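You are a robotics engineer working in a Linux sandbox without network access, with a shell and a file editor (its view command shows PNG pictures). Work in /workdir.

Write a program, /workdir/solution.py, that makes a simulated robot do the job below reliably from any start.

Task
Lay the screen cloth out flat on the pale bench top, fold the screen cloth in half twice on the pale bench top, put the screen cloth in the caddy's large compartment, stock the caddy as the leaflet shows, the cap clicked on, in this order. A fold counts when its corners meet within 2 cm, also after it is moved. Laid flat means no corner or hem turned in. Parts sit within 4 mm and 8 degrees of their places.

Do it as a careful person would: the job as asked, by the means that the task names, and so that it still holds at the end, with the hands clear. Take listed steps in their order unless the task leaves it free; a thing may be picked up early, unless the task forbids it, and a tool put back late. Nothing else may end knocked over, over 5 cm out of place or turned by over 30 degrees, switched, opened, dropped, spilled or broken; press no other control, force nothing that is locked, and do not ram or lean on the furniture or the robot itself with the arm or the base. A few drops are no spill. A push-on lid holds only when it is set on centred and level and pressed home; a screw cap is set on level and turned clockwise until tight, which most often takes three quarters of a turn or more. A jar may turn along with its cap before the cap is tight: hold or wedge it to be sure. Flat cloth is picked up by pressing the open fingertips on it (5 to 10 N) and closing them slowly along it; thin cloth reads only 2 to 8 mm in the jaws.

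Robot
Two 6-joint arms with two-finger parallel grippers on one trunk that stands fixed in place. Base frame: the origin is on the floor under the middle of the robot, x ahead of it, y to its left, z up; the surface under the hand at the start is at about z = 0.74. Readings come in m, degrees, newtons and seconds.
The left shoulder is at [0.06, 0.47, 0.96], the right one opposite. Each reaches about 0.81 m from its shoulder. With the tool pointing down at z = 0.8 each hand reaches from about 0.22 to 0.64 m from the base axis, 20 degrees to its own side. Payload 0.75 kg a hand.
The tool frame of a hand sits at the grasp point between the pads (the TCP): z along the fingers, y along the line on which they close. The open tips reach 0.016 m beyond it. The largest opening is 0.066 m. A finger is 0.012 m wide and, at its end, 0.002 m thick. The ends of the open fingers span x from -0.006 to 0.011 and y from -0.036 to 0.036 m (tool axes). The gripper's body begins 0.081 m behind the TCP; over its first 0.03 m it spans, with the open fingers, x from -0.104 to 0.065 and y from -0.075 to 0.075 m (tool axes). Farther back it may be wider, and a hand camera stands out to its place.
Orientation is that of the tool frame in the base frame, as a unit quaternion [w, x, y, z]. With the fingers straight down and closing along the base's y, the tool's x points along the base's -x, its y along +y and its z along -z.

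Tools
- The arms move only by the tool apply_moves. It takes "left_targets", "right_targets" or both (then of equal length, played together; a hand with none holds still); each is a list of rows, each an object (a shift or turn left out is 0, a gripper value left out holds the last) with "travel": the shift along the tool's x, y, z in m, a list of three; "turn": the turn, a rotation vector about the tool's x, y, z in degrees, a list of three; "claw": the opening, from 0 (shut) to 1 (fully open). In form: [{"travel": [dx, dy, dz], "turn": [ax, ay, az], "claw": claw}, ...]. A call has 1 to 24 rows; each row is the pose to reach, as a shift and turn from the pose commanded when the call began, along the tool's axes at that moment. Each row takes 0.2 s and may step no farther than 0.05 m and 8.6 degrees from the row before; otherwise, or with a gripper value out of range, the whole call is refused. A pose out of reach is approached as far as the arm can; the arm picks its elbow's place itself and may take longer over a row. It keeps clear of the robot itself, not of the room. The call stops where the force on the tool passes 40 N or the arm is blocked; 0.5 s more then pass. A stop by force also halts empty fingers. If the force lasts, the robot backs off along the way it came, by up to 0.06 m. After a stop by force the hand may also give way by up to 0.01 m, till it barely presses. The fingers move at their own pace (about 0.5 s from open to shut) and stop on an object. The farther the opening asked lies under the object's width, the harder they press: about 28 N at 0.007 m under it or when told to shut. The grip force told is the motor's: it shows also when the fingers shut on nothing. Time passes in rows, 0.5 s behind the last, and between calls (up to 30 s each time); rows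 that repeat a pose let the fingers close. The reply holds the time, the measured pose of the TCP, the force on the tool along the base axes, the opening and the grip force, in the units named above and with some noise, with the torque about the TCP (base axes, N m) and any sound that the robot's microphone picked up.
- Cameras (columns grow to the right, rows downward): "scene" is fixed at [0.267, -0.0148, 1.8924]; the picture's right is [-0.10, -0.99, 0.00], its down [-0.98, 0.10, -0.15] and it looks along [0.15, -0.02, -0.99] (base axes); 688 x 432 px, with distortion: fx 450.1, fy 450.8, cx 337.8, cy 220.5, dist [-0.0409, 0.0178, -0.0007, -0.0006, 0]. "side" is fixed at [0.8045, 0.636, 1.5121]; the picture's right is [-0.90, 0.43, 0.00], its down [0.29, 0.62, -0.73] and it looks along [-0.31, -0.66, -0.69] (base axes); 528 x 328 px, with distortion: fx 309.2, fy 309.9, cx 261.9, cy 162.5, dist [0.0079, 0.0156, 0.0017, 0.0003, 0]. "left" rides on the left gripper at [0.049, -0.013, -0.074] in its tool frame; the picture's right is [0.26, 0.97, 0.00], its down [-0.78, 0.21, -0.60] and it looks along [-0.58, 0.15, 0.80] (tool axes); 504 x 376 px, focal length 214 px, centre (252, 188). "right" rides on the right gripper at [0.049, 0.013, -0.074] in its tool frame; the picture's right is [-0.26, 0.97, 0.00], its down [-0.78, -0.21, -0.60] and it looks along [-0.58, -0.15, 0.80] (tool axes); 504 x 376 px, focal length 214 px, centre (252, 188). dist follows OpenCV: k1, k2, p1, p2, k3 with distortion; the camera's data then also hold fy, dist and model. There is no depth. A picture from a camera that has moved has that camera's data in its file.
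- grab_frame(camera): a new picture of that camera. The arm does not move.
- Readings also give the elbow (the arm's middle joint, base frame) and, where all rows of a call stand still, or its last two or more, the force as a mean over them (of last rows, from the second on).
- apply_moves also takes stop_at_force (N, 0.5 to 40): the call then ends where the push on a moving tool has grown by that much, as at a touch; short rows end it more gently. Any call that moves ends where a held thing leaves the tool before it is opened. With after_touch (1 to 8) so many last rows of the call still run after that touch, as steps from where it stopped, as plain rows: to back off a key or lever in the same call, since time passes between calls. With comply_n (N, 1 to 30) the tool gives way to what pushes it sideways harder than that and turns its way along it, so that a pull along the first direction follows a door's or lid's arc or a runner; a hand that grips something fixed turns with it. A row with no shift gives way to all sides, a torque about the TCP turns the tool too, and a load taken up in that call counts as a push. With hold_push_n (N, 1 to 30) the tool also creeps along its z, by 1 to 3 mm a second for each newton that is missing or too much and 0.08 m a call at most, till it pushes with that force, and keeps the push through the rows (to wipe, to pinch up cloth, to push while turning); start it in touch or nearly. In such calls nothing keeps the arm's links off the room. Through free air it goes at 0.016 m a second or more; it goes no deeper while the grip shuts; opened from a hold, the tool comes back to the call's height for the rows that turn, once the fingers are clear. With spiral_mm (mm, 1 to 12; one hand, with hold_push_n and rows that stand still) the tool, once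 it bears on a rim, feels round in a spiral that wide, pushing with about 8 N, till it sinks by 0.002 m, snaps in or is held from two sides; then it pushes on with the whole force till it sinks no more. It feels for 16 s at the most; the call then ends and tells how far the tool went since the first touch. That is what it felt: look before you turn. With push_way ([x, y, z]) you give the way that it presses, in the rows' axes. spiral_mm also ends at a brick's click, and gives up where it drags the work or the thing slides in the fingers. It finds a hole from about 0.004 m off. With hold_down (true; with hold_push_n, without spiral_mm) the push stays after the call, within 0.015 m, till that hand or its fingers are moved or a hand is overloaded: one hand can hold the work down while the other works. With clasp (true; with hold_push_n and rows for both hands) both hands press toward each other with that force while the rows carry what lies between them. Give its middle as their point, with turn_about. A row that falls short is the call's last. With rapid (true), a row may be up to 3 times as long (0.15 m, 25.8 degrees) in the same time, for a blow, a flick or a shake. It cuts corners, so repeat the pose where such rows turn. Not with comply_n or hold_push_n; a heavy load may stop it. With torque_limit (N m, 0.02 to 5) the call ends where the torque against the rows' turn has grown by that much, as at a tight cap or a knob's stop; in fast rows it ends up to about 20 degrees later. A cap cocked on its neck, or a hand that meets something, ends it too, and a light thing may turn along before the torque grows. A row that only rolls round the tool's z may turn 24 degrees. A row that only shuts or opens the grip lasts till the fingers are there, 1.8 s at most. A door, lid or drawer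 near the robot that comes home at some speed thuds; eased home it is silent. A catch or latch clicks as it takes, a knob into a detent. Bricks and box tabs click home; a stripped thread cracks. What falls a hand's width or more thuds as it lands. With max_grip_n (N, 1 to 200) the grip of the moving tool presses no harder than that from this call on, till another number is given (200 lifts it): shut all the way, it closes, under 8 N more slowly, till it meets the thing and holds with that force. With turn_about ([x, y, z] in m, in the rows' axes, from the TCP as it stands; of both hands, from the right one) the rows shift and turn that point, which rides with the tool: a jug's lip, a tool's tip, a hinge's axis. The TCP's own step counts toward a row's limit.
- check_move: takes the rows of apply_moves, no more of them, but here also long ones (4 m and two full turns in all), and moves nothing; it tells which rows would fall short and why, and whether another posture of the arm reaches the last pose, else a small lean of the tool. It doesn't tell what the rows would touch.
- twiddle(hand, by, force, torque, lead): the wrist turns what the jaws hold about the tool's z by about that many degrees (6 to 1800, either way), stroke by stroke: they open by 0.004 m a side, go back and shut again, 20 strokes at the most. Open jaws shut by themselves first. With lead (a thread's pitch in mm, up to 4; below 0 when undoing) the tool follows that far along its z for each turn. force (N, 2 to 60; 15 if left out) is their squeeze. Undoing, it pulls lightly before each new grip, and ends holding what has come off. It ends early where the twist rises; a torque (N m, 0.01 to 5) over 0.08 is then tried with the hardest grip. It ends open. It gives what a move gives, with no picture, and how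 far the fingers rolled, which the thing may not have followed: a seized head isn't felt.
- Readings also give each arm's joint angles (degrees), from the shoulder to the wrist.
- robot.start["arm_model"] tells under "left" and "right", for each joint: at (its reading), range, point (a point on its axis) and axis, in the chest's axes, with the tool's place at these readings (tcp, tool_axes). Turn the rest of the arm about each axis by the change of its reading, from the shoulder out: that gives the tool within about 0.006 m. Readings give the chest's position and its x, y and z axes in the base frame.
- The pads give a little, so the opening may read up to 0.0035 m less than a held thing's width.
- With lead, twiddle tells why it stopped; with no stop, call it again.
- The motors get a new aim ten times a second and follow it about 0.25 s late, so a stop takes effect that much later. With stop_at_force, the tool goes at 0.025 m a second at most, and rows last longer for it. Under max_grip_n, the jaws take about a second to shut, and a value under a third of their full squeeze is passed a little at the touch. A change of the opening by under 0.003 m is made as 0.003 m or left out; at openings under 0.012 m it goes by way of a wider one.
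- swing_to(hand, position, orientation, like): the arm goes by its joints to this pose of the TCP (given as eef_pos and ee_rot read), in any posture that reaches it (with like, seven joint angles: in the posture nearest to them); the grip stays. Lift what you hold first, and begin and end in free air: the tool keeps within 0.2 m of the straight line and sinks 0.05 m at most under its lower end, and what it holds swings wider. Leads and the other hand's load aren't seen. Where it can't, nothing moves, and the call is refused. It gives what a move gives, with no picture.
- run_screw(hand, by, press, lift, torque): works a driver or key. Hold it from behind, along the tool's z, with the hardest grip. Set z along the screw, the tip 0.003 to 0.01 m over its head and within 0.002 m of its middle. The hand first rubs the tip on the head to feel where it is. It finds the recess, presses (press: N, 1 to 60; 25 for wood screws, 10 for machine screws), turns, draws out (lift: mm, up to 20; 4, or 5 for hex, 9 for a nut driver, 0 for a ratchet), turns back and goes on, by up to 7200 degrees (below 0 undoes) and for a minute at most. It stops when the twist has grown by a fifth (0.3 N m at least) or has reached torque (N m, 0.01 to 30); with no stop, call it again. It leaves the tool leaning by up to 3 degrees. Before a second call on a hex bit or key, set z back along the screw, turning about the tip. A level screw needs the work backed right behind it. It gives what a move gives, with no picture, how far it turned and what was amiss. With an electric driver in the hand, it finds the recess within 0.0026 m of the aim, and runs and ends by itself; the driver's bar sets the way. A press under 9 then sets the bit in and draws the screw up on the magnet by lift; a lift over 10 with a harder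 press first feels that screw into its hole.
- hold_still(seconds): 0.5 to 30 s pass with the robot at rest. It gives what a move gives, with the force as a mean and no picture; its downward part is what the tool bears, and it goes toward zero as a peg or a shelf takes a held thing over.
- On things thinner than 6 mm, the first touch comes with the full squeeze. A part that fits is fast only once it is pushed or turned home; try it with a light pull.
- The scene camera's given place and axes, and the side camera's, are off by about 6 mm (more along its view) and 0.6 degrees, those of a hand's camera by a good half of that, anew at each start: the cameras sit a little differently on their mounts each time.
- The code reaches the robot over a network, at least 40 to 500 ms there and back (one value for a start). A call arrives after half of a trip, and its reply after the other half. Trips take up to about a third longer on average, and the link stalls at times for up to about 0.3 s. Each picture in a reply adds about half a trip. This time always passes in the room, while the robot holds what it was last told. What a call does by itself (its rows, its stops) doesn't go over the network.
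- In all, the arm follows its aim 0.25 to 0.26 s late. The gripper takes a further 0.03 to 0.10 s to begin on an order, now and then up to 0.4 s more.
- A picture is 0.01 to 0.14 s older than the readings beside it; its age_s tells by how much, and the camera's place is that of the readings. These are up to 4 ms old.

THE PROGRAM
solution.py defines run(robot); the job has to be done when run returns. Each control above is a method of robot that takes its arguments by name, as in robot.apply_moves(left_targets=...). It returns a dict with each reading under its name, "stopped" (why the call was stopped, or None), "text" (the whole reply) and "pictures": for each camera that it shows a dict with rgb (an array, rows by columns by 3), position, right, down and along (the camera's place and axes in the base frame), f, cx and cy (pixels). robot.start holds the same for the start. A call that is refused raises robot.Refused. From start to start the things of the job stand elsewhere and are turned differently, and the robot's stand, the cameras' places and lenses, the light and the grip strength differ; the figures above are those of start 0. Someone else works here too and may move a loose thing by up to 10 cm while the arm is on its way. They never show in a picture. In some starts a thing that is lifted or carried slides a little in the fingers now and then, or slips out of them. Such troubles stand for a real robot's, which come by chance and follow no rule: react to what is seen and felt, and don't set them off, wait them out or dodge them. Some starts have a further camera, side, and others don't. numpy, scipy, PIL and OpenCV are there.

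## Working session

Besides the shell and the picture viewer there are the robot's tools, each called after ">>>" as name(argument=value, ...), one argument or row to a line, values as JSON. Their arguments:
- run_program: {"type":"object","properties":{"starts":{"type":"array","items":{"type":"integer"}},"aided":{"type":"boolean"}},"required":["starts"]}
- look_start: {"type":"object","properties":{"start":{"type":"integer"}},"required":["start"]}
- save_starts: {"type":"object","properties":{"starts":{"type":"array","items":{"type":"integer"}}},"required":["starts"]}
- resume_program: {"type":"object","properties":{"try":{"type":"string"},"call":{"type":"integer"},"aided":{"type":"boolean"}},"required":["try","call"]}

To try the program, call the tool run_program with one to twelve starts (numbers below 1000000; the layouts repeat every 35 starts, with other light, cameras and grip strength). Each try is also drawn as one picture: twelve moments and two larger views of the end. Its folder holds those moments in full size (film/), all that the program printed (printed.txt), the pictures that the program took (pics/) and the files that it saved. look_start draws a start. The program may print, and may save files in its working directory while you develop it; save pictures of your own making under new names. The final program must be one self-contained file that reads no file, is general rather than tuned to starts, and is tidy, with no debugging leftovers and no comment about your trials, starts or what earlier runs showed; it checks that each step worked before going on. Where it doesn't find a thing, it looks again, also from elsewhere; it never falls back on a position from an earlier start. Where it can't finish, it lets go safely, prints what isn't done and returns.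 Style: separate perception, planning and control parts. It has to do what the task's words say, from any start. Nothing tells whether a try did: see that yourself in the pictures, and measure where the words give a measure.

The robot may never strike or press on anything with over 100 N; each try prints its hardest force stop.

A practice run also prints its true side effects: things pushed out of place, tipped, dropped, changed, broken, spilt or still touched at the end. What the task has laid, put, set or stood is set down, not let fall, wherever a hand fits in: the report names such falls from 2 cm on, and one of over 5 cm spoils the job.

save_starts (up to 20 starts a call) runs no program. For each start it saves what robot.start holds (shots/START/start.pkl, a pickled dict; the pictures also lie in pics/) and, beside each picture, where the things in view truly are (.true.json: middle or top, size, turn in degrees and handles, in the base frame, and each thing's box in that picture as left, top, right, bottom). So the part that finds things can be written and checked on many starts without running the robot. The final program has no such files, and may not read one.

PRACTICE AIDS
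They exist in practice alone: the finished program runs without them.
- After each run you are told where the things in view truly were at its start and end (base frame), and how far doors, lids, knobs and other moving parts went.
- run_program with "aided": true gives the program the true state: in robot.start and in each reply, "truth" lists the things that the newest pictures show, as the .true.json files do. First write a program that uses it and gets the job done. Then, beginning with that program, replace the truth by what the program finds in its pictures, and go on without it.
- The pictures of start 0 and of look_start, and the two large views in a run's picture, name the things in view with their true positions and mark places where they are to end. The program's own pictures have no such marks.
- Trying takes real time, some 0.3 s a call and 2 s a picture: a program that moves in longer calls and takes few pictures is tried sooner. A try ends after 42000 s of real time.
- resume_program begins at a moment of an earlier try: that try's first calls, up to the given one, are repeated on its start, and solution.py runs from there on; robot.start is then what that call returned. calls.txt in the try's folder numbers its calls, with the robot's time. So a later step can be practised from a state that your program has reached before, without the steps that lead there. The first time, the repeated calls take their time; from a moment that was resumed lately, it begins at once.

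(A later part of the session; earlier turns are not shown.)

```bash
cd /workdir/dev; ls -t t*.py | head -8; for f in $(ls -t t*.py | head -4); do echo "== $f"; cat $f | head -40; done; grep -n "^\[36[0-9] \|^\[35[0-9] " ../runs/108_start148/log.txt | cut -c1-200; cat ../src/50_control.py
```

```text
t25.py
t12.py
t24.py
t23.py
t22.py
t21.py
t20.py
t19.py
== t25.py
FILM+=['brake']
CK=os.environ.get('CK') or '104_start108/st3_254.pkl'
def order_by_z(): return list(np.argsort(tc()[:,2]))
def run(robot):
    rig=begin(robot,CK)
    try:
        bench=Bench(rig.look('scene',2)); bench.fold_faces=rig.extra['faces']; ORD[0]=order_by_z(); layers(bench,ORD[0])
        draw_by_spine(rig,bench,UP_TO_CADDY,True)
    except Exception: log(traceback.format_exc())
    put_down_anyhow(rig,bench); look_at_cloth(rig,bench); layers(bench,ORD[0]); log('lee',lee(bench.cloth))
    try: shot(rig.look('side'),'end')
    except rig.robot.Refused: pass
    log('real',time.time()-T0)
ORD=[None]
BRAKE_DEPTH=0.008
def draw_braked(rig, press, pose):
    come_down(rig, {"left": press})
    bear_down(rig, ["left"], BRAKE_DEPTH)
    film(rig, "brake", ["left"])
    g=rig.arms['right'].goal; w=unit(g.tip[:2]-press.place)
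    for d in (0.025,0.045,0.07):
        rig.move("right", g.shifted(np.r_[d*w,0.005]), speed=0.04)
        log('braked', {s: (a.width, mm(a.goal.tip[:2]), mm(a.pose.tip - a.goal.tip), a.force.round().tolist()) for s, a in rig.arms.items()})
        film(rig, "brake", ["left"])
    lift_off(rig, ["left"])
    rig.stow("left")
def draw_by_spine(rig, bench, stations, braked=False):
    closing, path = needed(plan_spine_draw(rig.errors["right"], bench, stations, rig.arms["right"].misses))
    scoop(rig, "right", closing)
    if braked and (press := plan_brake(rig.errors["left"], bench, closing[-1])):
        draw_braked(rig, press, path[0])
    slip_out(rig, ["right"])
    rig.move("right", rig.arms["right"].goal.shifted(UP * (SAFE_Z - rig.arms["right"].goal.tip[2])))
== t12.py
class Enough(Exception): pass
FILM+=['ridge']; CAP_T=2300
ORDER=[None]
def f1(rig,bench):
    grips=needed(plan_first_fold(rig.errors,bench))[0]; key,tw=bar_between(grips); F=tc()
    r=np.argsort(F[:,:2]@direction(key[3])); f=lambda i:F[i,:2]@direction(key[3]+90); o=sorted(r[:2],key=f)+sorted(r[2:],key=f)   # Lb Lt Rb Rt
    ORDER[0]=[o[3],o[2],o[0],o[1]]; log('FLATZ',mm(F[ORDER[0],2]-BENCH_Z),'bar',round(key[3])); fold_once(rig,bench)
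def mid_hook(bench): layers(bench,ORDER[0]); LAST[0]=bench.cloth
def q(k):
    def g(bench):
        if LAST[0] is not bench.cloth: layers(bench,ORDER[0])
        LAST[0]=bench.cloth; return OLD[k][2](bench)
    return g
OLD=list(CLOTH_STEPS); LAST=[None]
for k in (1,2,3,4): CLOTH_STEPS[k]=(OLD[k][0],f1 if k==1 else OLD[k][1],q(k))
_spread=spread_once
def spread_once(rig,*a):
    if rig.reply['t']>CAP_T: raise Enough()
    return _spread(rig,*a)
_handle=handle
def handle(rig,*a):
    if rig.reply['t']>CAP_T+400: raise Enough()
    return _handle(rig,*a)
def run(robot):
    rig=begin(robot)
    try:
        bench=find_bench(rig,get_ready(rig)); checkpoint(rig,'ready')
        for part in PARTS: search(rig,bench,part)
        put_cloth_away(rig,bench,[])
        if rig.reply['t']<1200: log('AGAIN'); put_cloth_away(rig,bench,[])
        stock_caddy(rig,bench); log('ALL STOCKED'); look_at_cloth(rig,bench); layers(bench,ORDER[0])
    except Exception: log(traceback.format_exc())
    log('real',time.time()-T0)
== t24.py
FILM+=['scoop','stroke']
def run(robot):
    rig=begin(robot,'084_start43/st2_255.pkl'); USE_TRUTH[0]=True
    global FOLDED_RISE,FOUR_LAYERS
    FOLDED_RISE=0.003; FOUR_LAYERS=0.001
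    try:
        bench=Bench(rig.look('scene',2)); bench.fold_faces=rig.extra['faces']; setup(bench); tr('start')
        fold_again(rig,bench); look_at_cloth(rig,bench); layers(bench,ORD[0]); draw_by_spine(rig,bench,UP_TO_CADDY); look_at_cloth(rig,bench); layers(bench,ORD[0]); log(lies_folded(bench.cloth,2)); lay_corner(rig,bench,direction(45),0.003,1)
    except Exception: log(traceback.format_exc())
    put_down_anyhow(rig,bench); look_at_cloth(rig,bench); layers(bench,ORD[0]); log(lies_folded(bench.cloth,2))
    log('real',time.time()-T0)
def mid_hook(bench): layers(bench,ORD[0])
== t23.py
def clog(tag): pass
def next_variant():
    n=int(open('/workdir/dev/count').read()); open('/workdir/dev/count','w').write(str(n+1)); return VARIANTS[n%len(VARIANTS)]
def run(robot):
    global INSET,RIDGE_SPAN,RIDGE_GATHER,RIDGE_LIFT,RIDGE_DRAWS
    rig=begin(robot,ST); V=next_variant(); log('VARIANT',V); g,l,d,o,h=np.array(V[:5])/1000; RIDGE_GATHER,RIDGE_LIFT,RIDGE_DRAWS=g,l,(d,); INSET=V[5]/1000; RIDGE_SPAN=V[6]/1000
    try:
        bench=Bench(rig.look('scene',1)); bench.fold_faces=rig.extra['faces']; setup(bench)
        first,grips,paths,way=needed(plan_second_fold(rig.errors,bench)); R=replace(grips['right'],opening=o); E=rig.errors['right']
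        pinch(rig,{'left':first},l); shot(rig.look('left'),'left'); rig.move('left',grips['left'].above(l),speed=0.06)
        rig.travel({'right':beside_ridge(E,R)},openings={'right':FULL_OPENING if END_VIEW else o})
        if END_VIEW:
            p=[reaching(E,at_height(R.place+0.075*direction(R.yaw)+s*direction(R.yaw-90),BENCH_Z+z),R.yaw+165) for z,s in ((0.16,0.1),(0.03,0.01))]
            log('apart',arms_apart({'left':rig.arms['left'].goal,'right':p[1]}))
            rig.travel({'right':p[0]}); rig.move('right',p[1]); see(rig,'end',('right',)); rig.move('right',p[0]); rig.travel({'right':beside_ridge(E,R)},openings={'right':o})
        rig.move('right',R.above(0.06)); 
        rig.move('right',R.above(h),speed=0.08); log('tip z',mm(rig.arms['right'].pose.tip[2]-BENCH_Z)); see(rig,'down',('right',))
        close_slowly(rig,{'right':R}); log('w',[a.width for a in rig.arms.values()])
        k=int(np.argmax([p.tip[2] for p in paths['left']]))+1
        follow(rig,paths); slip_out(rig,SIDES); bench.fold_faces=direction(way); survey(rig,bench); layers(bench,ORD[0])
    except Exception: log(traceback.format_exc())
    log('real',time.time()-T0)
158:[352 t858] f15 corners [[498, 41, 744], [270, -64, 746], [290, -315, 745], [565, -238, 752]] gaps [251, 412, 287, 252, 343, 286] open 0.96 top 0.756 
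159:[352 t858] f15 area 0.958 sides [236.2, 289.3, 286.4, 284.3] bulge [5.1, 34.9, 5.3, 8.9] miss [0.8, 9.6, 3.5, 13.7] 
160:[355 t867] RISE 8.3 true [6.0] pointed False in [32.1] lack 9.6 yaw 141 share 0.96
161:[361 t886] RISE 5.4 true [5.0] pointed False in [-2.5] lack 3.5 yaw -108 share 0.96
162:[365 t896] RISE 11.4 true [12.0] pointed False in [18.2] lack 13.7 yaw -30 share 0.96
163:[366 t899] hems [(0.9, [433.0, -277.1]), (3.0, [260.6, -173.7]), (3.2, [368.4, 6.1]), (3.3, [540.9, -97.3])] best 3.2


# ======================================================================================
# Control: soft arms that follow true poses
# ======================================================================================

ROW_TIME, ROWS_PER_CALL = 0.2, 24
ROW_SHIFT, ROW_TURN = 0.048, 8.2


def quaternion(axes):
    x, y, z, w = Rotation.from_matrix(axes).as_quat()
    return [float(w), float(x), float(y), float(z)]


def eased(count):
    """Shares of a way after each of count rows, with a soft start and stop."""
    t = np.arange(1, count + 1) / count
    return t - 0.6 * np.sin(2 * np.pi * t) / (2 * np.pi)


def rows_needed(start, goal, speed):
    turn = np.degrees(length(turn_vector(start.axes.T @ goal.axes)))
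    return int(np.ceil(1.6 * max(length(goal.place - start.place) / (speed * ROW_TIME), turn / 7.0, 0.6)))


def straight(start, goal, speed=0.15, count=None):
    """Poses that take the fingertips along a straight line."""
    turn = turn_vector(start.axes.T @ goal.axes)
    return [Pose.with_tip(start.tip + t * (goal.tip - start.tip), start.axes @ turn_matrix(t * turn))
            for t in eased(count or rows_needed(start, goal, speed))]


def around(side, start, goal, speed=0.2):
    """Poses that take the hand round its shoulder, never twisting the wrist past its stop."""
    def coordinates(pose):
        reach = pose.place - SHOULDER[side]
        axes = rot_z(-heading(reach)) @ pose.axes
        axis = np.cross(-UP, axes[:, 2])
        lean = unit(axis) * np.arctan2(length(axis), -axes[2, 2])
        twist = heading((turn_matrix(-lean) @ axes @ FINGERS_DOWN)[:, 0])
        return np.r_[heading(reach), length(reach[:2]), reach[2], twist, lean]

    def pose_at(c):
        return Pose(SHOULDER[side] + at_height(c[1] * direction(c[0]), c[2]),
                    rot_z(c[0]) @ turn_matrix(c[4:]) @ rot_z(c[3]) @ FINGERS_DOWN)

    first, change = coordinates(start), coordinates(goal) - coordinates(start)
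    fine = [pose_at(first + t * change) for t in np.linspace(0, 1, 9)]
    count = int(np.ceil(sum(rows_needed(a, b, speed) - 0.5 for a, b in zip(fine, fine[1:]))))
    return [pose_at(first + t * change) for t in eased(count)]


class Arm:
    """One arm: its errors, where it was told to be, and where the motors say it is."""

    def __init__(self, side):
        self.side, self.errors = side, ArmErrors(side)
        self.joints = self.command = self.aim = None
        self.way, self.trim = np.ones(6), np.zeros(6)
        self.width = self.opening = FULL_OPENING
        self.force, self.in_step, self.misses = np.zeros(3), False, 0

    def update(self, reply):
        w, x, y, z = reply[self.side + "_ee_rot"]
        read = Pose(np.array(reply[self.side + "_eef_pos"]), Rotation.from_quat([x, y, z, w]).as_matrix())
        self.joints, self.width = inverse(self.side, read), reply[self.side + "_gripper_width"]
        self.force = np.array(reply.get(self.side + "_mean force", reply[self.side + "_contact_force"]))

    @property
    def pose(self):
        return self.errors.true_pose(self.joints)

    @property
    def goal(self):
        return self.errors.true_pose(self.aim)

    @property
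    def held_up(self):
        """By how much something keeps the fingertips above their goal."""
        return self.pose.tip[2] - self.goal.tip[2]

    def lag(self):
        """By how much each joint stays off its command, from weight and from friction."""
        shoulder, elbow, wrist = gravity_levers(self.aim)
        sag = np.array([0, 3.0 * shoulder, 1.6 * elbow, 0, 1.2 * wrist, 0])
        friction = np.array([0.13, 0.17 + 1.7 * shoulder, 0.45, 0.08, 0.2, 0.18])
        return sag - friction * self.way + self.trim

    def command_for(self, pose):
        """Take aim at a true pose and give the pose to command for it."""
        aim = self.errors.motor_angles(pose)
        self.way = np.clip(self.way + (aim - self.aim) / 0.08, -1, 1)
        self.aim = aim
        return forward(self.side, aim - self.lag())

    def lost_command(self):
        """After a stop, the commanded pose is the measured one."""
        self.aim, self.way, self.in_step = self.joints.copy(), np.zeros(6), False
        self.command = forward(self.side, self.aim)


class Rig:
    """The robot: moves in true poses, and pictures with true camera poses."""

    def __init__(self, robot):
        self.robot, self.arms = robot, {side: Arm(side) for side in SIDES}
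        self.scene_pose, self.reply, self.heard = None, None, ""
        self.take(robot.start)
        for arm in self.arms.values():
            arm.lost_command()

    def take(self, reply):
        self.reply, self.heard = reply, self.heard + str(reply.get("heard") or "")
        for arm in self.arms.values():
            arm.update(reply)
        return reply

    @property
    def errors(self):
        return {side: arm.errors for side, arm in self.arms.items()}

    def swing(self, side, pose):
        """Go to a pose through free air; this also makes the commanded pose known exactly."""
        arm = self.arms[side]
        for short in (0.0, 0.01, 0.03):
            arm.trim, arm.in_step = np.zeros(6), True
            arm.command = arm.command_for(pose.shifted(short * unit(SHOULDER[side] - pose.place)))
            try:
                if self.take(self.robot.swing_to(hand=side, position=arm.command.place.tolist(),
                                                 orientation=quaternion(arm.command.axes)))["stopped"]:
                    arm.lost_command()
                return
            except self.robot.Refused:
                log('REFUSED swing', side, traceback.format_exc()[-300:])  #D
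                arm.lost_command()
        raise Mishap(f"the {side} arm cannot get to its pose")

    def play(self, paths, openings=None, **options):
        """Follow a list of true poses with each hand named; openings gives widths, one or one a row."""
        openings = openings or {}
        count = max([len(path) for path in paths.values()] + [np.size(widths) for widths in openings.values()])
        padded = lambda items: list(items) + [items[-1]] * (count - len(items))
        sides = [side for side in SIDES if side in paths or side in openings]
        commands = {side: [self.arms[side].command_for(pose) for pose in padded(paths[side])] if side in paths
                    else [self.arms[side].command] * count for side in sides}
        widths = {side: padded(np.atleast_1d(openings[side])) for side in openings}
        steps, last = [], {side: self.arms[side].command for side in sides}
        for i in range(count):
            pieces = max(self.pieces(last[side], commands[side][i]) for side in sides)
            for k in range(1, pieces + 1):
                steps.append({side: (self.between(last[side], commands[side][i], k / pieces),
                                     widths[side][i] if side in widths else None) for side in sides})
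            last = {side: commands[side][i] for side in sides}
        size = int(np.ceil(len(steps) / np.ceil(len(steps) / ROWS_PER_CALL)))
        for first in range(0, len(steps), size):
            chunk = steps[first:first + size]
            rows = {side + "_targets": [self.row(self.arms[side], *step[side]) for step in chunk] for side in sides}
            reply = self.take(self.robot.apply_moves(**rows, **options))
            for side in sides:
                self.arms[side].command, width = chunk[-1][side]
                if width is not None:
                    self.arms[side].opening = width
                if reply["stopped"]:
                    self.arms[side].lost_command()
            if reply["stopped"]:
                break
        return reply

    @staticmethod
    def pieces(start, goal):
        turn = np.degrees(length(turn_vector(start.axes.T @ goal.axes)))
        return int(max(length(goal.place - start.place) / ROW_SHIFT, turn / ROW_TURN)) + 1

    @staticmethod
    def between(start, goal, share):
        return Pose(start.place + share * (goal.place - start.place),
                    start.axes @ turn_matrix(share * turn_vector(start.axes.T @ goal.axes)))

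    @staticmethod
    def row(arm, pose, width):
        row = {"travel": arm.command.local(pose.place).tolist(),
               "turn": np.degrees(turn_vector(arm.command.axes.T @ pose.axes)).tolist()}
        if width is not None:
            row["claw"] = float(np.clip(width / FULL_OPENING, 0, 1))
        return row

    def move(self, side, *poses, speed=0.15, opening=None, **options):
        """Go straight through the poses, one after the other."""
        stations = [self.arms[side].goal, *poses]
        path = [pose for a, b in zip(stations, stations[1:]) for pose in straight(a, b, speed)]
        return self.play({side: path}, None if opening is None else {side: opening}, **options)

    def glide(self, goals, speed=0.15, openings=None, **options):
        """Take each hand named straight to its goal, all in the same time."""
        count = max(rows_needed(self.arms[side].goal, goal, speed) for side, goal in goals.items())
        return self.play({side: straight(self.arms[side].goal, goal, count=count) for side, goal in goals.items()},
                         openings, **options)

    def travel(self, goals, speed=0.25, openings=None):
        """Take each hand named round its shoulder to its goal, clear of the other arm."""
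        paths = transit({side: arm.goal for side, arm in self.arms.items()}, goals, speed)
        if paths is None:
            for side in SIDES:
                self.play({side: around(side, self.arms[side].goal, stowed(side), speed)})
            paths = transit({side: arm.goal for side, arm in self.arms.items()}, goals, speed)
        if paths is None:
            raise Mishap("the arms are in each other's way")
        return self.play(paths, openings)

    def resume(self, side):
        """After a stop or a move that fell short, make the commanded pose known again."""
        self.swing(side, self.arms[side].pose.shifted(UP * 0.01))

    def withdraw(self, side):
        """Draw the hand back along its fingers to a safe height."""
        arm = self.arms[side]
        if arm.pose.tip[2] < SAFE_Z - 0.018:
            self.move(side, drawn_back(arm.goal))
        if not arm.in_step or length(arm.pose.tip - arm.goal.tip) > 0.006:
            self.resume(side)
            if arm.pose.tip[2] < SAFE_Z - 0.018:
                self.move(side, drawn_back(arm.goal))

    def stow(self, *sides):
        for side in sides:
            self.withdraw(side)
        away = [side for side in sides if length(self.arms[side].goal.place - stowed(side).place) > 0.02]
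        if away:
            self.travel({side: stowed(side) for side in away}, speed=0.3)

    def fetch(self, side, pose, opening):
        """Bring one empty hand to a pose in free air, with the other out of the way."""
        self.stow(*(other for other in SIDES if other != side))
        self.withdraw(side)
        self.travel({side: pose}, openings={side: opening})
        self.withdraw(side)

    def settle(self, side, tolerance=0.001, tries=3):
        """Trim the command until the hand is at its goal, unless it is so far off that something must be in its way."""
        arm = self.arms[side]
        for _ in range(tries):
            if not tolerance < length(arm.pose.tip - arm.goal.tip) < 0.009:
                break
            error = arm.aim - arm.joints
            turned = (error * arm.way < 0) & (abs(error) > 0.1)
            arm.trim -= np.where(turned, 0.0, error * (abs(error) > 0.03))
            arm.way = np.where(turned, np.sign(error), arm.way)
            self.play({side: [arm.goal] * 2})

    def ease_down(self, side, pose):
        """Come down to a pose in free air by small steps, trimming the command after each."""
        arm = self.arms[side]
        for height in (0.007, 0.0035, 0.0):
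            self.play({side: straight(arm.goal, pose.shifted(UP * height), speed=0.04) + [pose.shifted(UP * height)]})
            arm.trim -= np.clip(0.8 * (arm.aim - arm.joints), -0.4, 0.4)

    def grip(self, openings, rows=3, **options):
        """Take the fingers of each hand named to a width, evenly over some rows."""
        widths = {side: np.linspace(self.arms[side].width, width, rows + 1)[1:] for side, width in openings.items()}
        return self.play({}, widths, **options)

    def look(self, camera, frames=1):
        pictures = [self.robot.grab_frame(camera=camera)["pictures"][camera] for _ in range(frames)]
        view = View({**pictures[-1], "rgb": np.mean([picture["rgb"] for picture in pictures], axis=0, dtype=np.float32)})
        if camera in SIDES:
            axes = view.pose.axes @ CAMERA_AXES[camera].T
            view.joints = inverse(camera, Pose(view.pose.place - axes @ CAMERA_PLACE[camera], axes))
            arm = self.arms[camera]
            view.pose, view.hidden = arm.errors.camera_pose(view.joints), finger_mask(view, arm.errors.camera_on_hand(), arm.width)
        elif self.scene_pose is not None:
            view.pose = self.scene_pose
        return view
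```

```bash
cd /workdir/dev; python3 f2.py 108 | cut -c1-170; grep -h "F2 plan" -A6 ../runs/108_start{109,140,143,147,150}/log.txt | grep "pinched\|bear" | cut -c1-200; grep -n "NOTE" ../runs/108_start140/log.txt | cut -c1-400
```

```text
109 332 [383.8, -2.6] -33 [30, -7] [[307.2, -92.0], [420.8, -110.0]] -99: P79 
109 699 [380.9, -1.8] -34 [30, -7] [[307.2, -79.5], [420.8, -97.5]] -99: P75 
109 883 [382.8, -3.1] -34 [30, -7] [[307.2, -79.5], [420.8, -97.5]] -99: P75 
131 491 [381.1, -2.9] -34 [30, -7] [[344.7, -50.5], [458.3, -68.5]] -99: P48 h48 h31/48 
      u [134 141 151 141] v [71 69 51 69] z [5 6 5 10] max 27 top 0.759 share 1.03 [152.3, 156.2] OK
131 714 [390.1, -7.8] -35 [30, -7] [[344.7, -50.5], [458.3, -68.5]] -99: P54 h27 h27/44 
      u [114 146 178 161] v [59 33 33 17] z [1 1 7 5] max 69 top 0.776 share 1.00 [153.1, 174.9]
140 371 [390.3, -28.9] -34 [30, -7] [[346.5, -86.2], [456.5, -119.8]] -107: P72 
140 996 [397.1, -45.3] -26 [30, -7] [[346.5, -86.2], [456.5, -119.8]] -107: P66 
142 752 [380.2, -10.4] -34 [30, -7] [[359.2, -75.5], [472.8, -93.5]] -99: P41 h41 h41/38 
      u [136 144 147 140] v [66 60 60 54] z [1 4 6 7] max 14 top 0.761 share 1.00 [149.0, 151.8] OK
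143 229 [378.2, -1.6] -34 [30, -7] [[344.7, -77.5], [458.3, -95.5]] -99: P29 h29 h29/38 
      u [141 145 158 143] v [73 68 63 66] z [1 3 5 7] max 20 top 0.757 share 1.04 [153.0, 158.5] OK
143 443 [377.8, -0.1] -34 [30, -7] [[344.7, -77.5], [458.3, -95.5]] -99: P48 h48 h45/42 
      u [126 137 164 163] v [80 71 47 47] z [1 2 1 3] max 51 top 0.758 share 1.12 [163.0, 170.2]
143 766 [378.8, -2.0] -34 [30, -7] [[344.7, -77.5], [458.3, -95.5]] -99: P48 h48 h48/45 
      u [132 149 154 146] v [80 63 63 59] z [1 1 8 15] max 29 top 0.763 share 1.05 [152.7, 160.2]
143 1004 [379.0, -1.3] -35 [30, -7] [[344.7, -77.5], [458.3, -95.5]] -99: P74 
147 331 [370.3, -0.5] -34 [30, -7] [[313.2, -75.5], [426.8, -93.5]] -99: P42 h42 h42/44 
      u [127 159 154 156] v [70 46 54 53] z [6 1 1 7] max 40 top 0.759 share 1.06 [158.0, 159.5] OK
147 867 [371.8, 1.9] -34 [30, -7] [[313.2, -75.5], [426.8, -93.5]] -99: P19 
149 599 [407.9, -43.0] -26 [30, -7] [[373.5, -71.7], [483.5, -105.3]] -107: P49 h48 h48/47 
      u [143 152 138 148] v [68 66 53 68] z [1 8 5 14] max 19 top 0.758 share 1.03 [152.6, 153.7] OK
150 335 [402.1, -29.8] -34 [30, -7] [[340.7, -104.5], [454.3, -122.5]] -99: P58 h18 h18/28 
      u [142 99 177 147] v [70 -83 -51 64] z [1 1 1 9] max 159 top 0.778 share 1.24 [188.5, 213.2]
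150 765 [401.2, -28.7] -34 [30, -7] [[340.7, -104.5], [454.3, -122.5]] -99: P72 
[336 t761] bear {'left': ([1.5, -2.9, 6.6], 3.2, [-4.0, 5.0, 8.0])}
[337 t763] bear {'left': ([2.2, -3.7, 8.8], 3.2, [-4.0, 4.0, 10.0])}
[338 t766] pinched {'left': ([383.8, -2.6], -33, 30, 0.0079, [3.6, -5.6, 1.4], 8, 0)}
[703 t1688] bear {'left': ([2.0, -4.5, 8.0], 3.4, [-4.0, 5.0, 8.0])}
[704 t1691] pinched {'left': ([380.9, -1.8], -34, 30, 0.0075, [4.0, -5.8, 1.4], 7, 0)}
[887 t2163] bear {'left': ([2.4, -2.9, 6.8], 3.4, [-3.0, 4.0, 7.0])}
[888 t2167] pinched {'left': ([382.8, -3.1], -34, 30, 0.0075, [4.3, -4.8, 1.5], 8, 0)}
[375 t892] bear {'left': ([4.3, -2.7, 9.1], 4.8, [-4.0, 7.0, 10.0])}
[376 t895] pinched {'left': ([390.3, -28.9], -34, 30, 0.0072, [6.3, -4.6, 2.7], 8, 0)}
[1000 t2477] bear {'left': ([4.8, -2.7, 9.7], 4.4, [-4.0, 8.0, 11.0])}
[1001 t2480] pinched {'left': ([397.1, -45.3], -26, 30, 0.0066, [6.4, -4.5, 2.8], 7, 0)}
[233 t499] bear {'left': ([3.6, -3.2, 8.2], 3.9, [-3.0, 6.0, 8.0])}
[234 t502] pinched {'left': ([378.2, -1.6], -34, 30, 0.0029, [4.3, -6.3, 1.4], 6, 0)}
[447 t1008] bear {'left': ([2.1, -3.7, 8.2], 3.9, [-4.0, 6.0, 10.0])}
[448 t1011] pinched {'left': ([377.8, -0.1], -34, 30, 0.0048, [4.6, -3.9, 1.3], 8, 0)}
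[770 t1740] bear {'left': ([2.8, -4.2, 8.3], 4.1, [-3.0, 5.0, 10.0])}
[771 t1743] pinched {'left': ([378.8, -2.0], -34, 30, 0.0048, [5.1, -5.8, 1.6], 6, 0)}
[1008 t2289] bear {'left': ([4.0, -3.3, 8.2], 4.0, [-4.0, 6.0, 10.0])}
[1009 t2292] pinched {'left': ([379.0, -1.3], -35, 30, 0.0074, [4.8, -5.2, 2.0], 7, 0)}
[335 t719] bear {'left': ([1.9, -5.5, 7.3], 4.3, [-3.0, 6.0, 8.0])}
[336 t722] pinched {'left': ([370.3, -0.5], -34, 30, 0.0042, [3.9, -6.7, 1.9], 6, 0)}
[871 t1920] bear {'left': ([3.9, -3.4, 8.2], 4.3, [-4.0, 6.0, 11.0])}
[872 t1923] pinched {'left': ([371.8, 1.9], -34, 30, 0.0019, [4.5, -6.0, 2.0], 5, 0)}
[339 t815] bear {'left': ([5.3, -2.4, 8.9], 4.4, [-4.0, 5.0, 9.0])}
[340 t818] pinched {'left': ([402.1, -29.8], -34, 30, 0.0058, [6.3, -3.4, 2.1], 8, 0)}
[769 t1886] bear {'left': ([3.1, -2.5, 7.3], 4.7, [-4.0, 4.0, 6.0])}
[770 t1887] bear {'left': ([3.8, -3.8, 9.6], 4.5, [-3.0, 6.0, 8.0])}
[771 t1890] pinched {'left': ([401.2, -28.7], -34, 30, 0.0072, [5.4, -5.0, 2.1], 6, 0)}
37:[122 t245] NOTE apply_moves stopped in row 5 (left hand): the force on the tool passed its limit at 40 N (the readings are from after the stop); the commanded pose is now the measured one STOPPED stopped in row 5 (left hand): the force on the tool passed its limit at 40 N (the readings are from after the stop); the commanded pose is now the measured one {}
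48:[145 t303] NOTE apply_moves stopped in row 8 (left hand): the arm was blocked (hand on the other arm); the commanded pose is now the measured one STOPPED stopped in row 8 (left hand): the arm was blocked (hand on the other arm); the commanded pose is now the measured one {}
184:[390 t925] NOTE apply_moves stopped in row 5 (right hand): the held thing left the tool; the commanded pose is now the measured one STOPPED stopped in row 5 (right hand): the held thing left the tool; the commanded pose is now the measured one {}
```

```bash
cd /workdir/dev; sed -n 20,62p ../runs/108_start140/log.txt | cut -c1-260; sed -n 115,150p ../runs/108_start140/calls.txt | cut -c1-200; cat ../src/31_plan_hands.py
```

```text
[90 t181] hand sees swab tube [342.5, 412.1, 740.0] tilt 0 col 0.83 crisp 0.75 TRUE([343.0, 414.0] foot 740.0 tilt 0)
[90 t181] set [344.0, 412.0, 740.0] TRUE([343.0, 414.0] foot 740.0 tilt 0)
[95 t193] hand sees air bulb [303.1, -96.9, 740.0] tilt 0 col 0.86 crisp 0.84 TRUE([304.0, -95.0] foot 740.0 tilt 0)
[95 t193] take air bulb left 12 300 345 seen ([303.1, -96.9, 740.0], 0, 0.86) TRUE([304.0, -95.0] foot 740.0 tilt 0)
[100 t202] gripped 0.042 TRUE([305.0, -97.0] foot 739.0 tilt 2)
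[102 t204] inspect shift [0.8, 2.2, 3.6] tilt 0.5 score 0.74 foot [304.5, -97.9, 782.6] w 0.0417 TRUE([304.0, -96.0] foot 783.0 tilt 1)
[105 t212] inspect shift [0.2, -0.3, 0.3] tilt 0.1 score 0.76 foot [524.7, 328.8, 785.8] w 0.0417 TRUE([524.0, 329.0] foot 784.0 tilt 2)
[107 t215] inspect shift [-0.2, 0.2, -0.2] tilt 0.3 score 0.75 foot [525.0, 329.0, 758.4] w 0.0417 TRUE([524.0, 329.0] foot 757.0 tilt 2)
[111 t221] down [-0.2, 0.1, 3.5] [-5.   1.1  9. ] TRUE([523.0, 331.0] foot 738.0 tilt 4)
[114 t225] hand sees air bulb [519.8, 331.3, 740.0] tilt 0 col 0.88 crisp 0.83 TRUE([519.0, 333.0] foot 740.0 tilt 0)
[114 t225] set [524.0, 332.0, 740.0] TRUE([519.0, 333.0] foot 740.0 tilt 0)
[117 t231] f0 corners [[597, 110, 745], [553, 145, 741], [484, 214, 741], [432, -9, 767]] gaps [56, 154, 205, 98, 198, 230] open 0.31 top 0.808 
[117 t231] f0 area 0.288 sides [166.4, 81.1, 196.3, 162.3] bulge [24.9, 11.5, 23.7, 26.6] miss [8.9, 5.3, 33.5, 0.9] 
[117 t231] hems [(35.5, [448.7, 105.0]), (38.6, [503.9, 73.8]), (41.4, [512.7, 53.5]), (77.2, [529.0, 163.5])] best 5.0
[117 t231] pairs [(6.3, [593.0, 112.0], [432.4, -5.0]), (7.1, [464.9, 215.0], [432.4, -5.0]), (10.3, [432.4, -5.0], [575.4, 152.6])] best 7.0
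[117 t231] strip left [568.2, 108.7] 8 26.0 [576.5, 222.0] 60.0
[121 t245] bear {'left': ([2.7, -0.3, 9.1], 4.0, [-12.0, 9.0, 11.0])}
[122 t245] NOTE apply_moves stopped in row 5 (left hand): the force on the tool passed its limit at 40 N (the readings are from after the stop); the commanded pose is now the measured one STOPPED stopped in row 5 (left hand): the force on the tool passed its l
[122 t246] pinched {'left': ([568.2, 108.7], 8, np.float64(26.0), 0.0089, [3.5, 3.0, 1.8], 0, 0)}
[123 t248] hold [0.0129]
[126 t260] DID strip
[133 t270] f1 corners [[609, 128, 747], [554, 145, 741], [484, 214, 741], [428, -12, 760]] gaps [58, 152, 229, 98, 202, 234] open 0.31 top 0.808 
[133 t270] f1 area 0.290 sides [174.3, 74.9, 220.8, 163.1] bulge [26.1, 11.6, 21.4, 14.8] miss [4.7, 5.3, 40.9, 0.8] 
[133 t270] hems [(25.1, [517.5, 58.0]), (34.6, [447.5, 103.0]), (38.8, [500.6, 74.4]), (51.7, [466.9, 98.5])] best 5.0
[133 t270] pairs [(4.3, [606.0, 124.0], [429.0, -8.0]), (7.5, [466.0, 214.0], [429.0, -8.0]), (11.3, [606.0, 124.0], [466.0, 214.0])] best 5.1
[138 t289] bear {'left': ([3.7, -0.5, 10.1], 4.1, [-10.0, 7.0, 14.0]), 'right': ([1.3, 7.7, 9.8], 1.2, [-7.0, -9.0, 15.0])}
[139 t293] pinched {'left': ([579.5, 118.9], 7, np.float64(26.0), 0.0025, [5.9, 2.5, 1.8], 13, 0), 'right': ([425.7, 18.2], -113, np.float64(-6.0), 0.0, [-1.3, 12.1, 0.7], 11, 0)}
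[141 t298] MISHAP the fingers have not caught the cloth
[145 t303] NOTE apply_moves stopped in row 8 (left hand): the arm was blocked (hand on the other arm); the commanded pose is now the measured one STOPPED stopped in row 8 (left hand): the arm was blocked (hand on the other arm); the commanded pose is now the m
[150 t321] f2 corners [[608, 137, 750], [555, 146, 741], [480, 216, 741], [424, -16, 744]] gaps [55, 151, 239, 103, 208, 239] open 0.31 top 0.807 
[150 t321] f2 area 0.299 sides [188.0, 69.5, 233.6, 151.9] bulge [35.1, 6.4, 15.8, 22.4] miss [-1.9, 8.0, 26.1, 1.1] 
[150 t321] hems [(16.7, [513.2, 59.5]), (31.7, [446.7, 99.5]), (34.6, [496.0, 74.3]), (47.0, [460.8, 95.0])] best 5.0
[150 t321] pairs [(2.2, [604.0, 133.0], [422.5, -14.0]), (4.4, [470.9, 212.9], [422.5, -14.0]), (10.1, [422.5, -14.0], [499.2, 204.0])] best 2.8
[152 t332] MISHAP a hand met something on its way to the cloth
[160 t346] f3 corners [[608, 137, 750], [555, 146, 741], [480, 216, 741], [424, -16, 744]] gaps [55, 151, 239, 103, 208, 239] open 0.31 top 0.807 
[160 t346] f3 area 0.298 sides [188.2, 66.4, 234.9, 153.2] bulge [33.9, 5.4, 14.6, 21.8] miss [-2.8, 8.9, 29.5, 1.4] 
[160 t346] hems [(15.8, [512.0, 60.0]), (31.3, [445.7, 100.0]), (31.8, [495.4, 74.1]), (48.7, [458.8, 95.5])] best 5.0
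[160 t346] pairs [(2.1, [604.0, 133.0], [420.0, -13.0]), (4.4, [471.4, 213.0], [420.0, -13.0]), (10.2, [420.0, -13.0], [497.7, 204.0])] best 4.6
[164 t360] bear {'left': ([2.5, 0.6, 9.9], 3.1, [-6.0, 4.0, 17.0]), 'right': ([2.3, 4.5, 14.7], 2.5, [-4.0, -6.0, 14.0])}
[165 t364] pinched {'left': ([500.0, 189.7], -88, np.float64(0.0), 0.0065, [5.4, -2.2, 3.3], 14, 0), 'right': ([426.1, 23.5], 92, np.float64(10.0), 0.0, [-1.1, 9.1, 0.7], 11, 1)}
[167 t368] MISHAP the fingers have not caught the cloth
[173 t379] f4 corners [[606, 143, 745], [563, 170, 741], [475, 217, 741], [431, -13, 744]] gaps [51, 151, 234, 100, 226, 234] open 0.32 top 0.804 
[173 t379] f4 area 0.304 sides [185.9, 69.8, 227.0, 152.7] bulge [32.4, 6.5, 12.1, 23.7] miss [4.5, 7.1, 25.9, 2.3] 
115 230.8 s apply_moves
116 231.0 s grab_frame
117 231.4 s grab_frame
118 239.5 s apply_moves
119 241.4 s apply_moves
120 243.0 s apply_moves
121 244.6 s apply_moves
122 246.5 s apply_moves
123 247.9 s apply_moves
124 252.0 s apply_moves
125 256.2 s apply_moves
126 260.0 s apply_moves
127 261.4 s apply_moves
128 262.9 s apply_moves
129 264.7 s apply_moves
130 265.7 s swing_to
131 270.5 s apply_moves
132 270.7 s grab_frame
133 271.1 s grab_frame
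134 279.0 s apply_moves
135 284.3 s apply_moves
136 286.2 s apply_moves
137 287.8 s apply_moves
138 289.4 s apply_moves
139 292.9 s apply_moves
140 296.2 s apply_moves
141 297.8 s apply_moves
142 299.1 s apply_moves
143 301.3 s apply_moves
144 303.4 s apply_moves
145 305.9 s apply_moves
146 311.1 s apply_moves
147 316.2 s apply_moves
148 321.1 s apply_moves
149 321.4 s grab_frame
150 321.7 s grab_frame


# ======================================================================================
# Planning: pinches, and ways for one or two hands that hold the cloth
# ======================================================================================

PINCH_OPENING = 0.035
ROW_STEP = 0.03
WRIST_REACH = 0.592


def lean_to_reach(side, tips, hand=HAND + TIP[2], reach=WRIST_REACH):
    """How far the fingers must lean away from the shoulder to bring their tips to these points; 180 out of reach."""
    way = np.asarray(tips) - SHOULDER[side]
    share = (length(way) ** 2 + hand ** 2 - reach ** 2) / (2 * hand * length(way))
    lean = np.degrees(np.arctan2(way[..., 2], length(way[..., :2])) + np.arcsin(np.clip(share, -1, 1)))
    return np.where(share < 0.99, lean, 180.0)


def reaching(errors, tip, yaw, tilt=0.0, roll=0.0):
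    """A pose with the fingers tilted towards the heading yaw and rolled to the right of it,
    and leaning outwards no more than they must; or None."""
    radial = rot_z(heading(tip - SHOULDER[errors.side]))
    axes = radial.T @ hand_axes(yaw, tilt) @ rot_x(roll)
    out, across, up = axes[:, 2] * (HAND + TIP[2])
    least = lean_to_reach(errors.side, tip, np.hypot(out, up), np.sqrt(WRIST_REACH ** 2 - across ** 2))
    for lean in np.arange(max(least - np.degrees(np.arctan2(out, -up)), 0), 95, 2.0):
        pose = Pose.with_tip(tip, radial @ rot_y(-lean) @ axes)
        if reach_left(errors, pose) > 1.5:
            return pose
    return None


def level_tilt(side, tip, yaw):
    """The least tilt with which level fingertips reach a point; 0 if there is none."""
    tilts = np.array(sorted(range(-32, 42, 2), key=abs))
    wrists = [Pose.with_tip(tip, hand_axes(yaw, tilt)).point([0, 0, -HAND]) for tilt in tilts]
    return float(tilts[np.argmax(length(np.array(wrists) - SHOULDER[side]) < WRIST_REACH)])


def filled_in(keys, turning=6.0):
    """Rows from key to key; a key is x, y, z, a heading, and anything else that changes evenly."""
    keys = np.array(keys, float)
    counts = np.maximum(length(np.diff(keys[:, :3], axis=0)) / ROW_STEP, abs(np.diff(keys[:, 3])) / turning).astype(int) + 1
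    return np.vstack([np.linspace(a, b, count + 1)[1:] for a, b, count in zip(keys, keys[1:], counts)])


def hand_path(errors, rows):
    """Poses for rows of x, y, z, yaw, tilt and perhaps roll; None if one is out of reach."""
    path = []
    for row in rows:
        path.append(reaching(errors, np.array(row[:3]), *row[3:]))
        if path[-1] is None:
            return None
    return path


def bar_tip(side, key):
    """Where a hand's tips are for a key of the bar: the middle, heading and length of the line from left to right."""
    return np.r_[key[:2] + MIRROR[side] * key[4] / 2 * direction(key[3]), key[2]]


def bar_paths(errors, keys, twists, tilts=(0, 0)):
    """Poses of both hands for keys of the bar. Near the bench they tilt further, if that keeps the fingertips level."""
    paths = {}
    low = np.array(keys)[:, 2] < BENCH_Z + 0.05
    level = [max([tilt] + [level_tilt(side, bar_tip(side, key), key[3] + twists[side]) for key in np.array(keys)[low]], key=abs)
             for side, tilt in zip(SIDES, tilts)]
    rows = filled_in(np.c_[keys, np.where(low[:, None], level, tilts)])
    for i, side in enumerate(SIDES):
        paths[side] = hand_path(errors[side], [[*bar_tip(side, row), row[3] + twists[side], row[5 + i]] for row in rows])
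        if paths[side] is None:
            return None
    return paths


def paths_clear(paths, solids, margin=0.003):
    """Whether there are paths, and hands with shut fingers keep clear of each other and of the solids on them."""
    if paths is None or None in paths.values():
        return False
    some = {side: path[::-2] for side, path in paths.items()}
    return (all(clearance(hand_balls(pose, 0.004), solids) > margin for path in some.values() for pose in path)
            and (len(some) == 1 or paths_apart(some) > 0.008))


@dataclass
class Spot:
    """A place on the cloth to pinch. The fingers raise a ridge with this heading, give or take the slack."""
    place: np.ndarray
    ridge: float
    slack: float = 30.0
    opening: float = PINCH_OPENING
    floor: float = BENCH_Z


@dataclass
class Pinch:
    """A way to pinch a spot with both fingertips on the bench."""
    place: np.ndarray
    yaw: float
    tilt: float
    opening: float
    cost: float = 0.0
    floor: float = BENCH_Z
    roll: float = 0.0

    def above(self, height):
        """The pose with the fingertips' lowest edge so high over the floor."""
        lowest = 0.005 * abs(np.sin(np.radians(self.tilt)))
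        return Pose.with_tip(at_height(self.place, self.floor + height + lowest), hand_axes(self.yaw, self.tilt) @ rot_x(self.roll))

    def dipping(self, way, angle):
        """The same with the hand rolled, so that the finger on the side of the heading way is the lower."""
        return replace(self, roll=angle * np.sign(wrap(way - self.yaw)))

    def key(self, height):
        return [*self.place, self.floor + height, self.yaw, self.tilt]

    def hovering(self, errors):
        return reaching(errors, at_height(self.place, SAFE_Z), self.yaw, self.tilt)

    def possible(self, errors, solids):
        return (all(reach_left(errors, self.above(height)) > 1 for height in (-0.004, 0.035))
                and self.hovering(errors) is not None
                and all(clearance(hand_balls(self.above(height), self.opening + 0.004), solids) > 0.003
                        for height in (0, 0.03, 0.07)))


def pinches(errors, spot, solids):
    """The ways for one hand to pinch a spot, best first."""
    found, radial = [], heading(spot.place - SHOULDER[errors.side][:2])
    if lean_to_reach(errors.side, at_height(spot.place, BENCH_Z)) > 42:
        return found
    for flip, off in itertools.product((0, 180), np.arange(-90, 90, 15.0)):
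        yaw = radial + wrap(spot.ridge + flip + off - radial)
        least = level_tilt(errors.side, at_height(spot.place, BENCH_Z), yaw)
        for tilt in (least + np.copysign(more, least) for more in (0, 12, 24)) if abs(off) <= spot.slack else ():
            cost = (off / 40) ** 2 + (tilt / 35) ** 2 + ((yaw - radial) / 200) ** 2
            option = Pinch(spot.place, yaw, tilt, spot.opening, cost, spot.floor)
            if abs(tilt) < 42 and option.possible(errors, solids):
                found.append(option)
                break
    return sorted(found, key=lambda option: option.cost)


def both_fit(errors, grips):
    """Whether the hands can come to their pinches together."""
    over = {side: grip.hovering(errors[side]) for side, grip in grips.items()}
    return (min(arms_apart(over), arms_apart({side: grip.above(0) for side, grip in grips.items()})) > 0.016
            and transit({side: stowed(side) for side in SIDES}, over, 0.25) is not None)


def pinch_pairs(errors, spots, solids):
    """The ways to pinch two spots, the first with the left hand, best first."""
    left = pinches(errors["left"], spots[0], solids)
    right = pinches(errors["right"], spots[1], solids) if left else []
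    for pair in sorted(itertools.product(left, right), key=lambda pair: pair[0].cost + pair[1].cost):
        if both_fit(errors, dict(zip(SIDES, pair))):
            yield dict(zip(SIDES, pair))


def bar_between(grips, height=0.0):
    """The key of the bar between two pinches, and each hand's yaw against it."""
    left, right = (grips[side].place for side in SIDES)
    way = -90 + wrap(heading(right - left) + 90)
    return np.r_[(left + right) / 2, BENCH_Z + height, way, length(right - left)], {side: grips[side].yaw - way for side in SIDES}


def room_at(bench, places):
    """How far places on the bench are from its edges and from the things on it."""
    solids = [bench.tray, bench.caddy, *bench.standing()]
    return np.min([solid.beside(places) - 0.06 * (solid.top > CARRY_Z) for solid in solids]
                  + [places[..., 0] - bench.corner[0] + 0.005, bench.corner[0] + 0.46 - places[..., 0]], axis=0)


def over_work_area(errors, bench, z):
    place = bench.work_area().middle / 2 + [0.18, 0.01 - 0.05 * MIRROR[errors.side]]
    return reaching(errors, at_height(place, z), heading(place - SHOULDER[errors.side][:2]))


def paying_out(hang, end=0.008):
    """Ways back from the end, and heights, along which a hanging cloth first grazes the bench and is then paid out."""
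    return [(hang + 0.04, hang + 0.012), (hang - 0.025, hang - 0.02), (0.42 * hang, max(0.55 * hang, end + 0.03)), (0.0, end)]


@dataclass
class Trail:
    """How a hanging cloth is to be laid down behind the fingertips."""
    steps: list             # the fingertips' ways back from the end, and their heights
    shape: list             # the cloth's outline about the end: ahead, to the left
    ways: dict              # the headings in which the fingertips may travel, each with a cost
    rate: object = None     # gives further costs for ends and a heading, if it matters where the cloth lies

    def keys(self, end, way, *rest):
        return np.array([[*(end - back * direction(way)), BENCH_Z + height, *rest] for back, height in self.steps])

    def sites(self, bench, sides, gap=0.0):
        """Costs, ends and headings, best first."""
        grid = Grid(bench.place(0.02, 0.84), bench.place(0.42, 0.26), 0.0125)
        ends, sites = grid.xy.reshape(-1, 2), []
        outline = resampled(np.array(self.shape), 0.03)
        for way, cost in self.ways.items():
            room = room_at(bench, ends[:, None] + outline @ rot_z(way)[:2, :2].T).min(1)
            cost = cost + (self.rate(ends, way) if self.rate else 0) + (np.maximum(0.022 - room, 0) / 0.012) ** 2
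            for side, (back, height) in itertools.product(sides, (self.steps[0], (0, 0.008))):
                tips = ends - back * direction(way) + [0, -MIRROR[side] * gap / 2] @ rot_z(wrap(way, 180))[:2, :2].T
                lean = np.maximum(lean_to_reach(side, at_height(tips, BENCH_Z + height)), 0)
                cost = cost + (lean / (25 if back == 0 else 60)) ** 2 + 50 * (lean > (42 if back == 0 else 90))
                cost = cost + (np.maximum(tips[:, 0] - bench.corner[0] - 0.44, 0) / 0.01) ** 2 + (np.maximum(0.23 - tips[:, 0], 0) / 0.02) ** 2
            sites += [(cost[i], ends[i], way) for i in np.argsort(cost)[:40:5]]
        return sorted(sites, key=lambda site: site[0])
```

```bash
cd /workdir/dev; cat ../src/30_plan_base.py; grep -n "def hand_balls" -B22 -A32 ../src/10_geometry.py; cat a23.py | head -30; sed -n 1,5p ../runs/108_start140/printed.txt; ls ../runs/108_start140 | head -50 | tr '\n' ' '
```

```text
# ======================================================================================
# Planning: reach, room and ways through free air
# ======================================================================================

JOINT_LIMITS = np.array([[-165, 165], [-98, 67.5], [20, 170], [-120, 120], [12, 120], [-168, 168]])
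SAFE_Z = BENCH_Z + 0.16           # empty fingertips at this height pass over all that stands near


def reach_left(errors, pose):
    """How many degrees the tightest joint has to spare at a pose; negative out of reach."""
    joints = errors.motor_angles(pose)
    return float(min((joints - JOINT_LIMITS[:, 0]).min(), (JOINT_LIMITS[:, 1] - joints).min()))


def ball_box(low, high, radius):
    """Balls (x, y, z, radius) that fill a box."""
    ticks = [np.linspace(a + radius, b - radius, int(np.ceil((b - a) / radius / 1.3))) for a, b in zip(low, high)]
    return np.array([[*centre, radius * 1.1] for centre in itertools.product(*ticks)])


HAND_BALLS = np.vstack([ball_box([-0.042, -0.075, -0.125], [0.042, 0.075, -0.081], 0.02),
                        ball_box([-0.04, -0.04, -0.2], [0.04, 0.04, -0.125], 0.035),
                        ball_box([-0.116, -0.026, -0.145], [-0.04, 0.026, -0.085], 0.025),
                        ball_box([0.03, -0.03, -0.11], [0.068, 0.03, -0.066], 0.018), [[0, 0, -HAND, 0.042]]])


def hand_balls(pose, opening):
    """The hand as balls (x, y, z, radius) in the base frame. The fingers taper towards their tips."""
    rise = np.array([0.002, 0.008, 0.015, 0.024, 0.035, 0.048, 0.063, 0.08])
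    radius = 0.002 + 0.19 * rise
    fingers = [np.c_[TIP[0] + edge * 0.004 + 0 * rise, sign * (opening / 2 + radius), TIP[2] - rise, radius]
               for sign in (-1, 1) for edge in (-1, 1)]
    balls = np.vstack([*fingers, HAND_BALLS])
    return np.c_[pose.point(balls[:, :3]), balls[:, 3]]


def arm_balls(side, pose, opening=FULL_OPENING):
    joints, wrist = inverse(side, pose), pose.place - HAND * pose.axes[:, 2]
    elbow = SHOULDER[side] + rot_z(MIRROR[side] * joints[0]) @ rot_y(joints[1]) @ UPPER_ARM
    return np.vstack([hand_balls(pose, opening), np.c_[np.linspace(wrist, elbow, 7), np.full(7, 0.042)]])


def arms_apart(poses):
    left, right = (arm_balls(side, poses[side]) for side in SIDES)
    return float((cdist(left[:, :3], right[:, :3]) - left[:, 3:] - right[:, 3]).min())


def clearance(balls, solids):
    """The least distance between the balls and the solids, as far as it is under 0.03."""
    low, high = (balls[:, :3] - balls[:, 3:]).min(0), (balls[:, :3] + balls[:, 3:]).max(0)
    middle, extent = (low + high)[:2] / 2, length(high[:2] - low[:2]) / 2
    near = [solid for solid in solids if solid.top > low[2] - 0.03
            and np.hypot(*(solid.middle[:2] - middle)) < extent + np.hypot(*solid.half) + solid.radius + 0.03]
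    return min([float((solid.distance(balls[:, :3]) - balls[:, 3]).min()) for solid in near], default=0.03)


def polar_pose(side, azimuth, reach, z, lean=0.0, twist=0.0):
    """A pose at an azimuth (towards the robot's middle) and a reach from the shoulder."""
    yaw = MIRROR[side] * azimuth
    return Pose(at_height(SHOULDER[side][:2] + reach * direction(yaw), z),
                hand_axes(yaw, lean) @ rot_z(-MIRROR[side] * twist))


def stowed(side):
    """Over the robot's own base, where the hand hides nothing of the bench."""
    return polar_pose(side, 88, 0.24, 1.04)


def paths_apart(paths):
    """The least distance between the arms as they follow their paths row by row."""
    count = max(len(path) for path in paths.values())
    return min(arms_apart({side: path[min(row, len(path) - 1)] for side, path in paths.items()}) for row in range(count))


def transit(starts, goals, speed):
    """Paths that take the hands to their goals, one waiting for the other where they would meet."""
    paths = {side: around(side, starts[side], goals[side], speed) if side in goals else [starts[side]] for side in SIDES}
    options = [paths] + [{**paths, side: [starts[side]] * wait + paths[side]} for wait in (4, 8, 16, 32) for side in goals]
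    for option in options:
        if paths_apart(option) > 0.015:
            return {side: option[side] for side in goals}
    return None
from fake import *
import lib,time,glob,pickle,re,sys
lib.log=lambda *a:None; lib.mm=lambda a:np.round(1000*np.asarray(a,float)).astype(int).tolist()
def loadc(f):
    d=pickle.load(open(f,'rb')); b=fake_bench(0,0); b.corner=d['corner']; b.tray=replace(TRAY,middle=d['tray'][0],yaw=d['tray'][1]); b.caddy=replace(CADDY,middle=d['caddy'][0],yaw=d['caddy'][1])
    b.loose={BRUSH:resting(BRUSH,b.tray.middle,BENCH_Z+LINING)}; b.cloth=Outline(d['outline'])
    v=d['view']; V=View.__new__(View); V.rgb=v['rgb']; V.pose=Pose(v['place'],v['axes']); V.focal=v['focal']; V.centre=v['centre']; V.distortion=v['dist']; V.cache={}; V.hidden=v['hidden']; V.joints=None
    return b,V,d
def files(run): return sorted(glob.glob('/workdir/runs/%s_start*/c*.pkl'%run),key=lambda f:(int(re.search(r'start(\d+)',f)[1]),int(re.search(r'/c(\d+)',f)[1])))
if __name__=='__main__':
  for f in files('041')[::2]:
    b,V,d=loadc(f); t=time.time(); g=plan_deep_hold(ERR,b,d['held'].reshape(-1,2),0); H=whole_hems(b.cloth,d['held'].reshape(-1,2))
    if b.cloth.share<0.68 and not g: continue
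    out='%s:%s %.2f hems %s'%(re.search(r'start(\d+)',f)[1],f.split('_')[-1][:-4],b.cloth.share,[round(float(c),1) for c,_ in H[:4]])
    if g:
        paths,key=raising_bar(ERR,b,g); start,tw=bar_between(g); ways=TOWARDS if (b.cloth.middle-start[:2])@direction(start[3]+90)>0 else AWAY
        key[4]=0.265; P=plan_bar_lay(ERR,b,key,tw,0.22,ways,sheet_shape(0.265,0.22,0.115),[(0,0.067),(0,0.058),(-0.035,0.008),(-0.035,0.002)])
        out+=' %s %s'%('near' if ways is TOWARDS else 'far',P and (P[1],[(lib.mm(P[0][s][-1].tip[:2]),round(float(P[0][s][-1].axes[2,1]),2)) for s in SIDES]))
    t1=time.time()-t; t=time.time(); F=b.cloth.frame()
    if b.cloth.share>0.68: out+=' pulls %s'%[bool(plan_pull(ERR,b,c)) for c in (F[::2],F[1::2])]
    print(out,'%.1f %.1f'%(t1,time.time()-t))
  b,V,d=loadc(glob.glob('/workdir/runs/041_start1/c*_f2.pkl')[0]); c=d['truth']['swab tube']['centre']; p=V.project(np.array([c[0],c[1],0.83])).round().astype(int)
  T=tints(V)[p[1]-7:p[1]+8:2,p[0]-7:p[0]+8:2]; np.set_printoptions(precision=2,suppress=True,linewidth=200); print(V.rgb[p[1],p[0]]); print(T[3:5,2:6].reshape(-1,3).T); print(TUBE)
c1008_f55.pkl c117_f0.pkl c133_f1.pkl c150_f2.pkl c160_f3.pkl c173_f4.pkl c188_f5.pkl c203_f6.pkl c228_f7.pkl c245_f8.pkl c257_f9.pkl c268_f10.pkl c279_f11.pkl c290_f12.pkl c302_f13.pkl c320_f14.pkl c345_f15.pkl c354_f16.pkl c370_f17.pkl c383_f18.pkl c399_f19.pkl c417_f20.pkl c440_f21.pkl c460_f22.pkl c481_f23.pkl c496_f24.pkl c522_f25.pkl c541_f26.pkl c561_f27.pkl c578_f28.pkl c594_f29.pkl c615_f30.pkl c630_f31.pkl c650_f32.pkl c665_f33.pkl c684_f34.pkl c698_f35.pkl c718_f36.pkl c737_f37.pkl c755_f38.pkl c766_f39.pkl c777_f40.pkl c788_f41.pkl c799_f42.pkl c826_f43.pkl c854_f44.pkl c871_f45.pkl c882_f46.pkl c893_f47.pkl c905_f48.pkl 
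```

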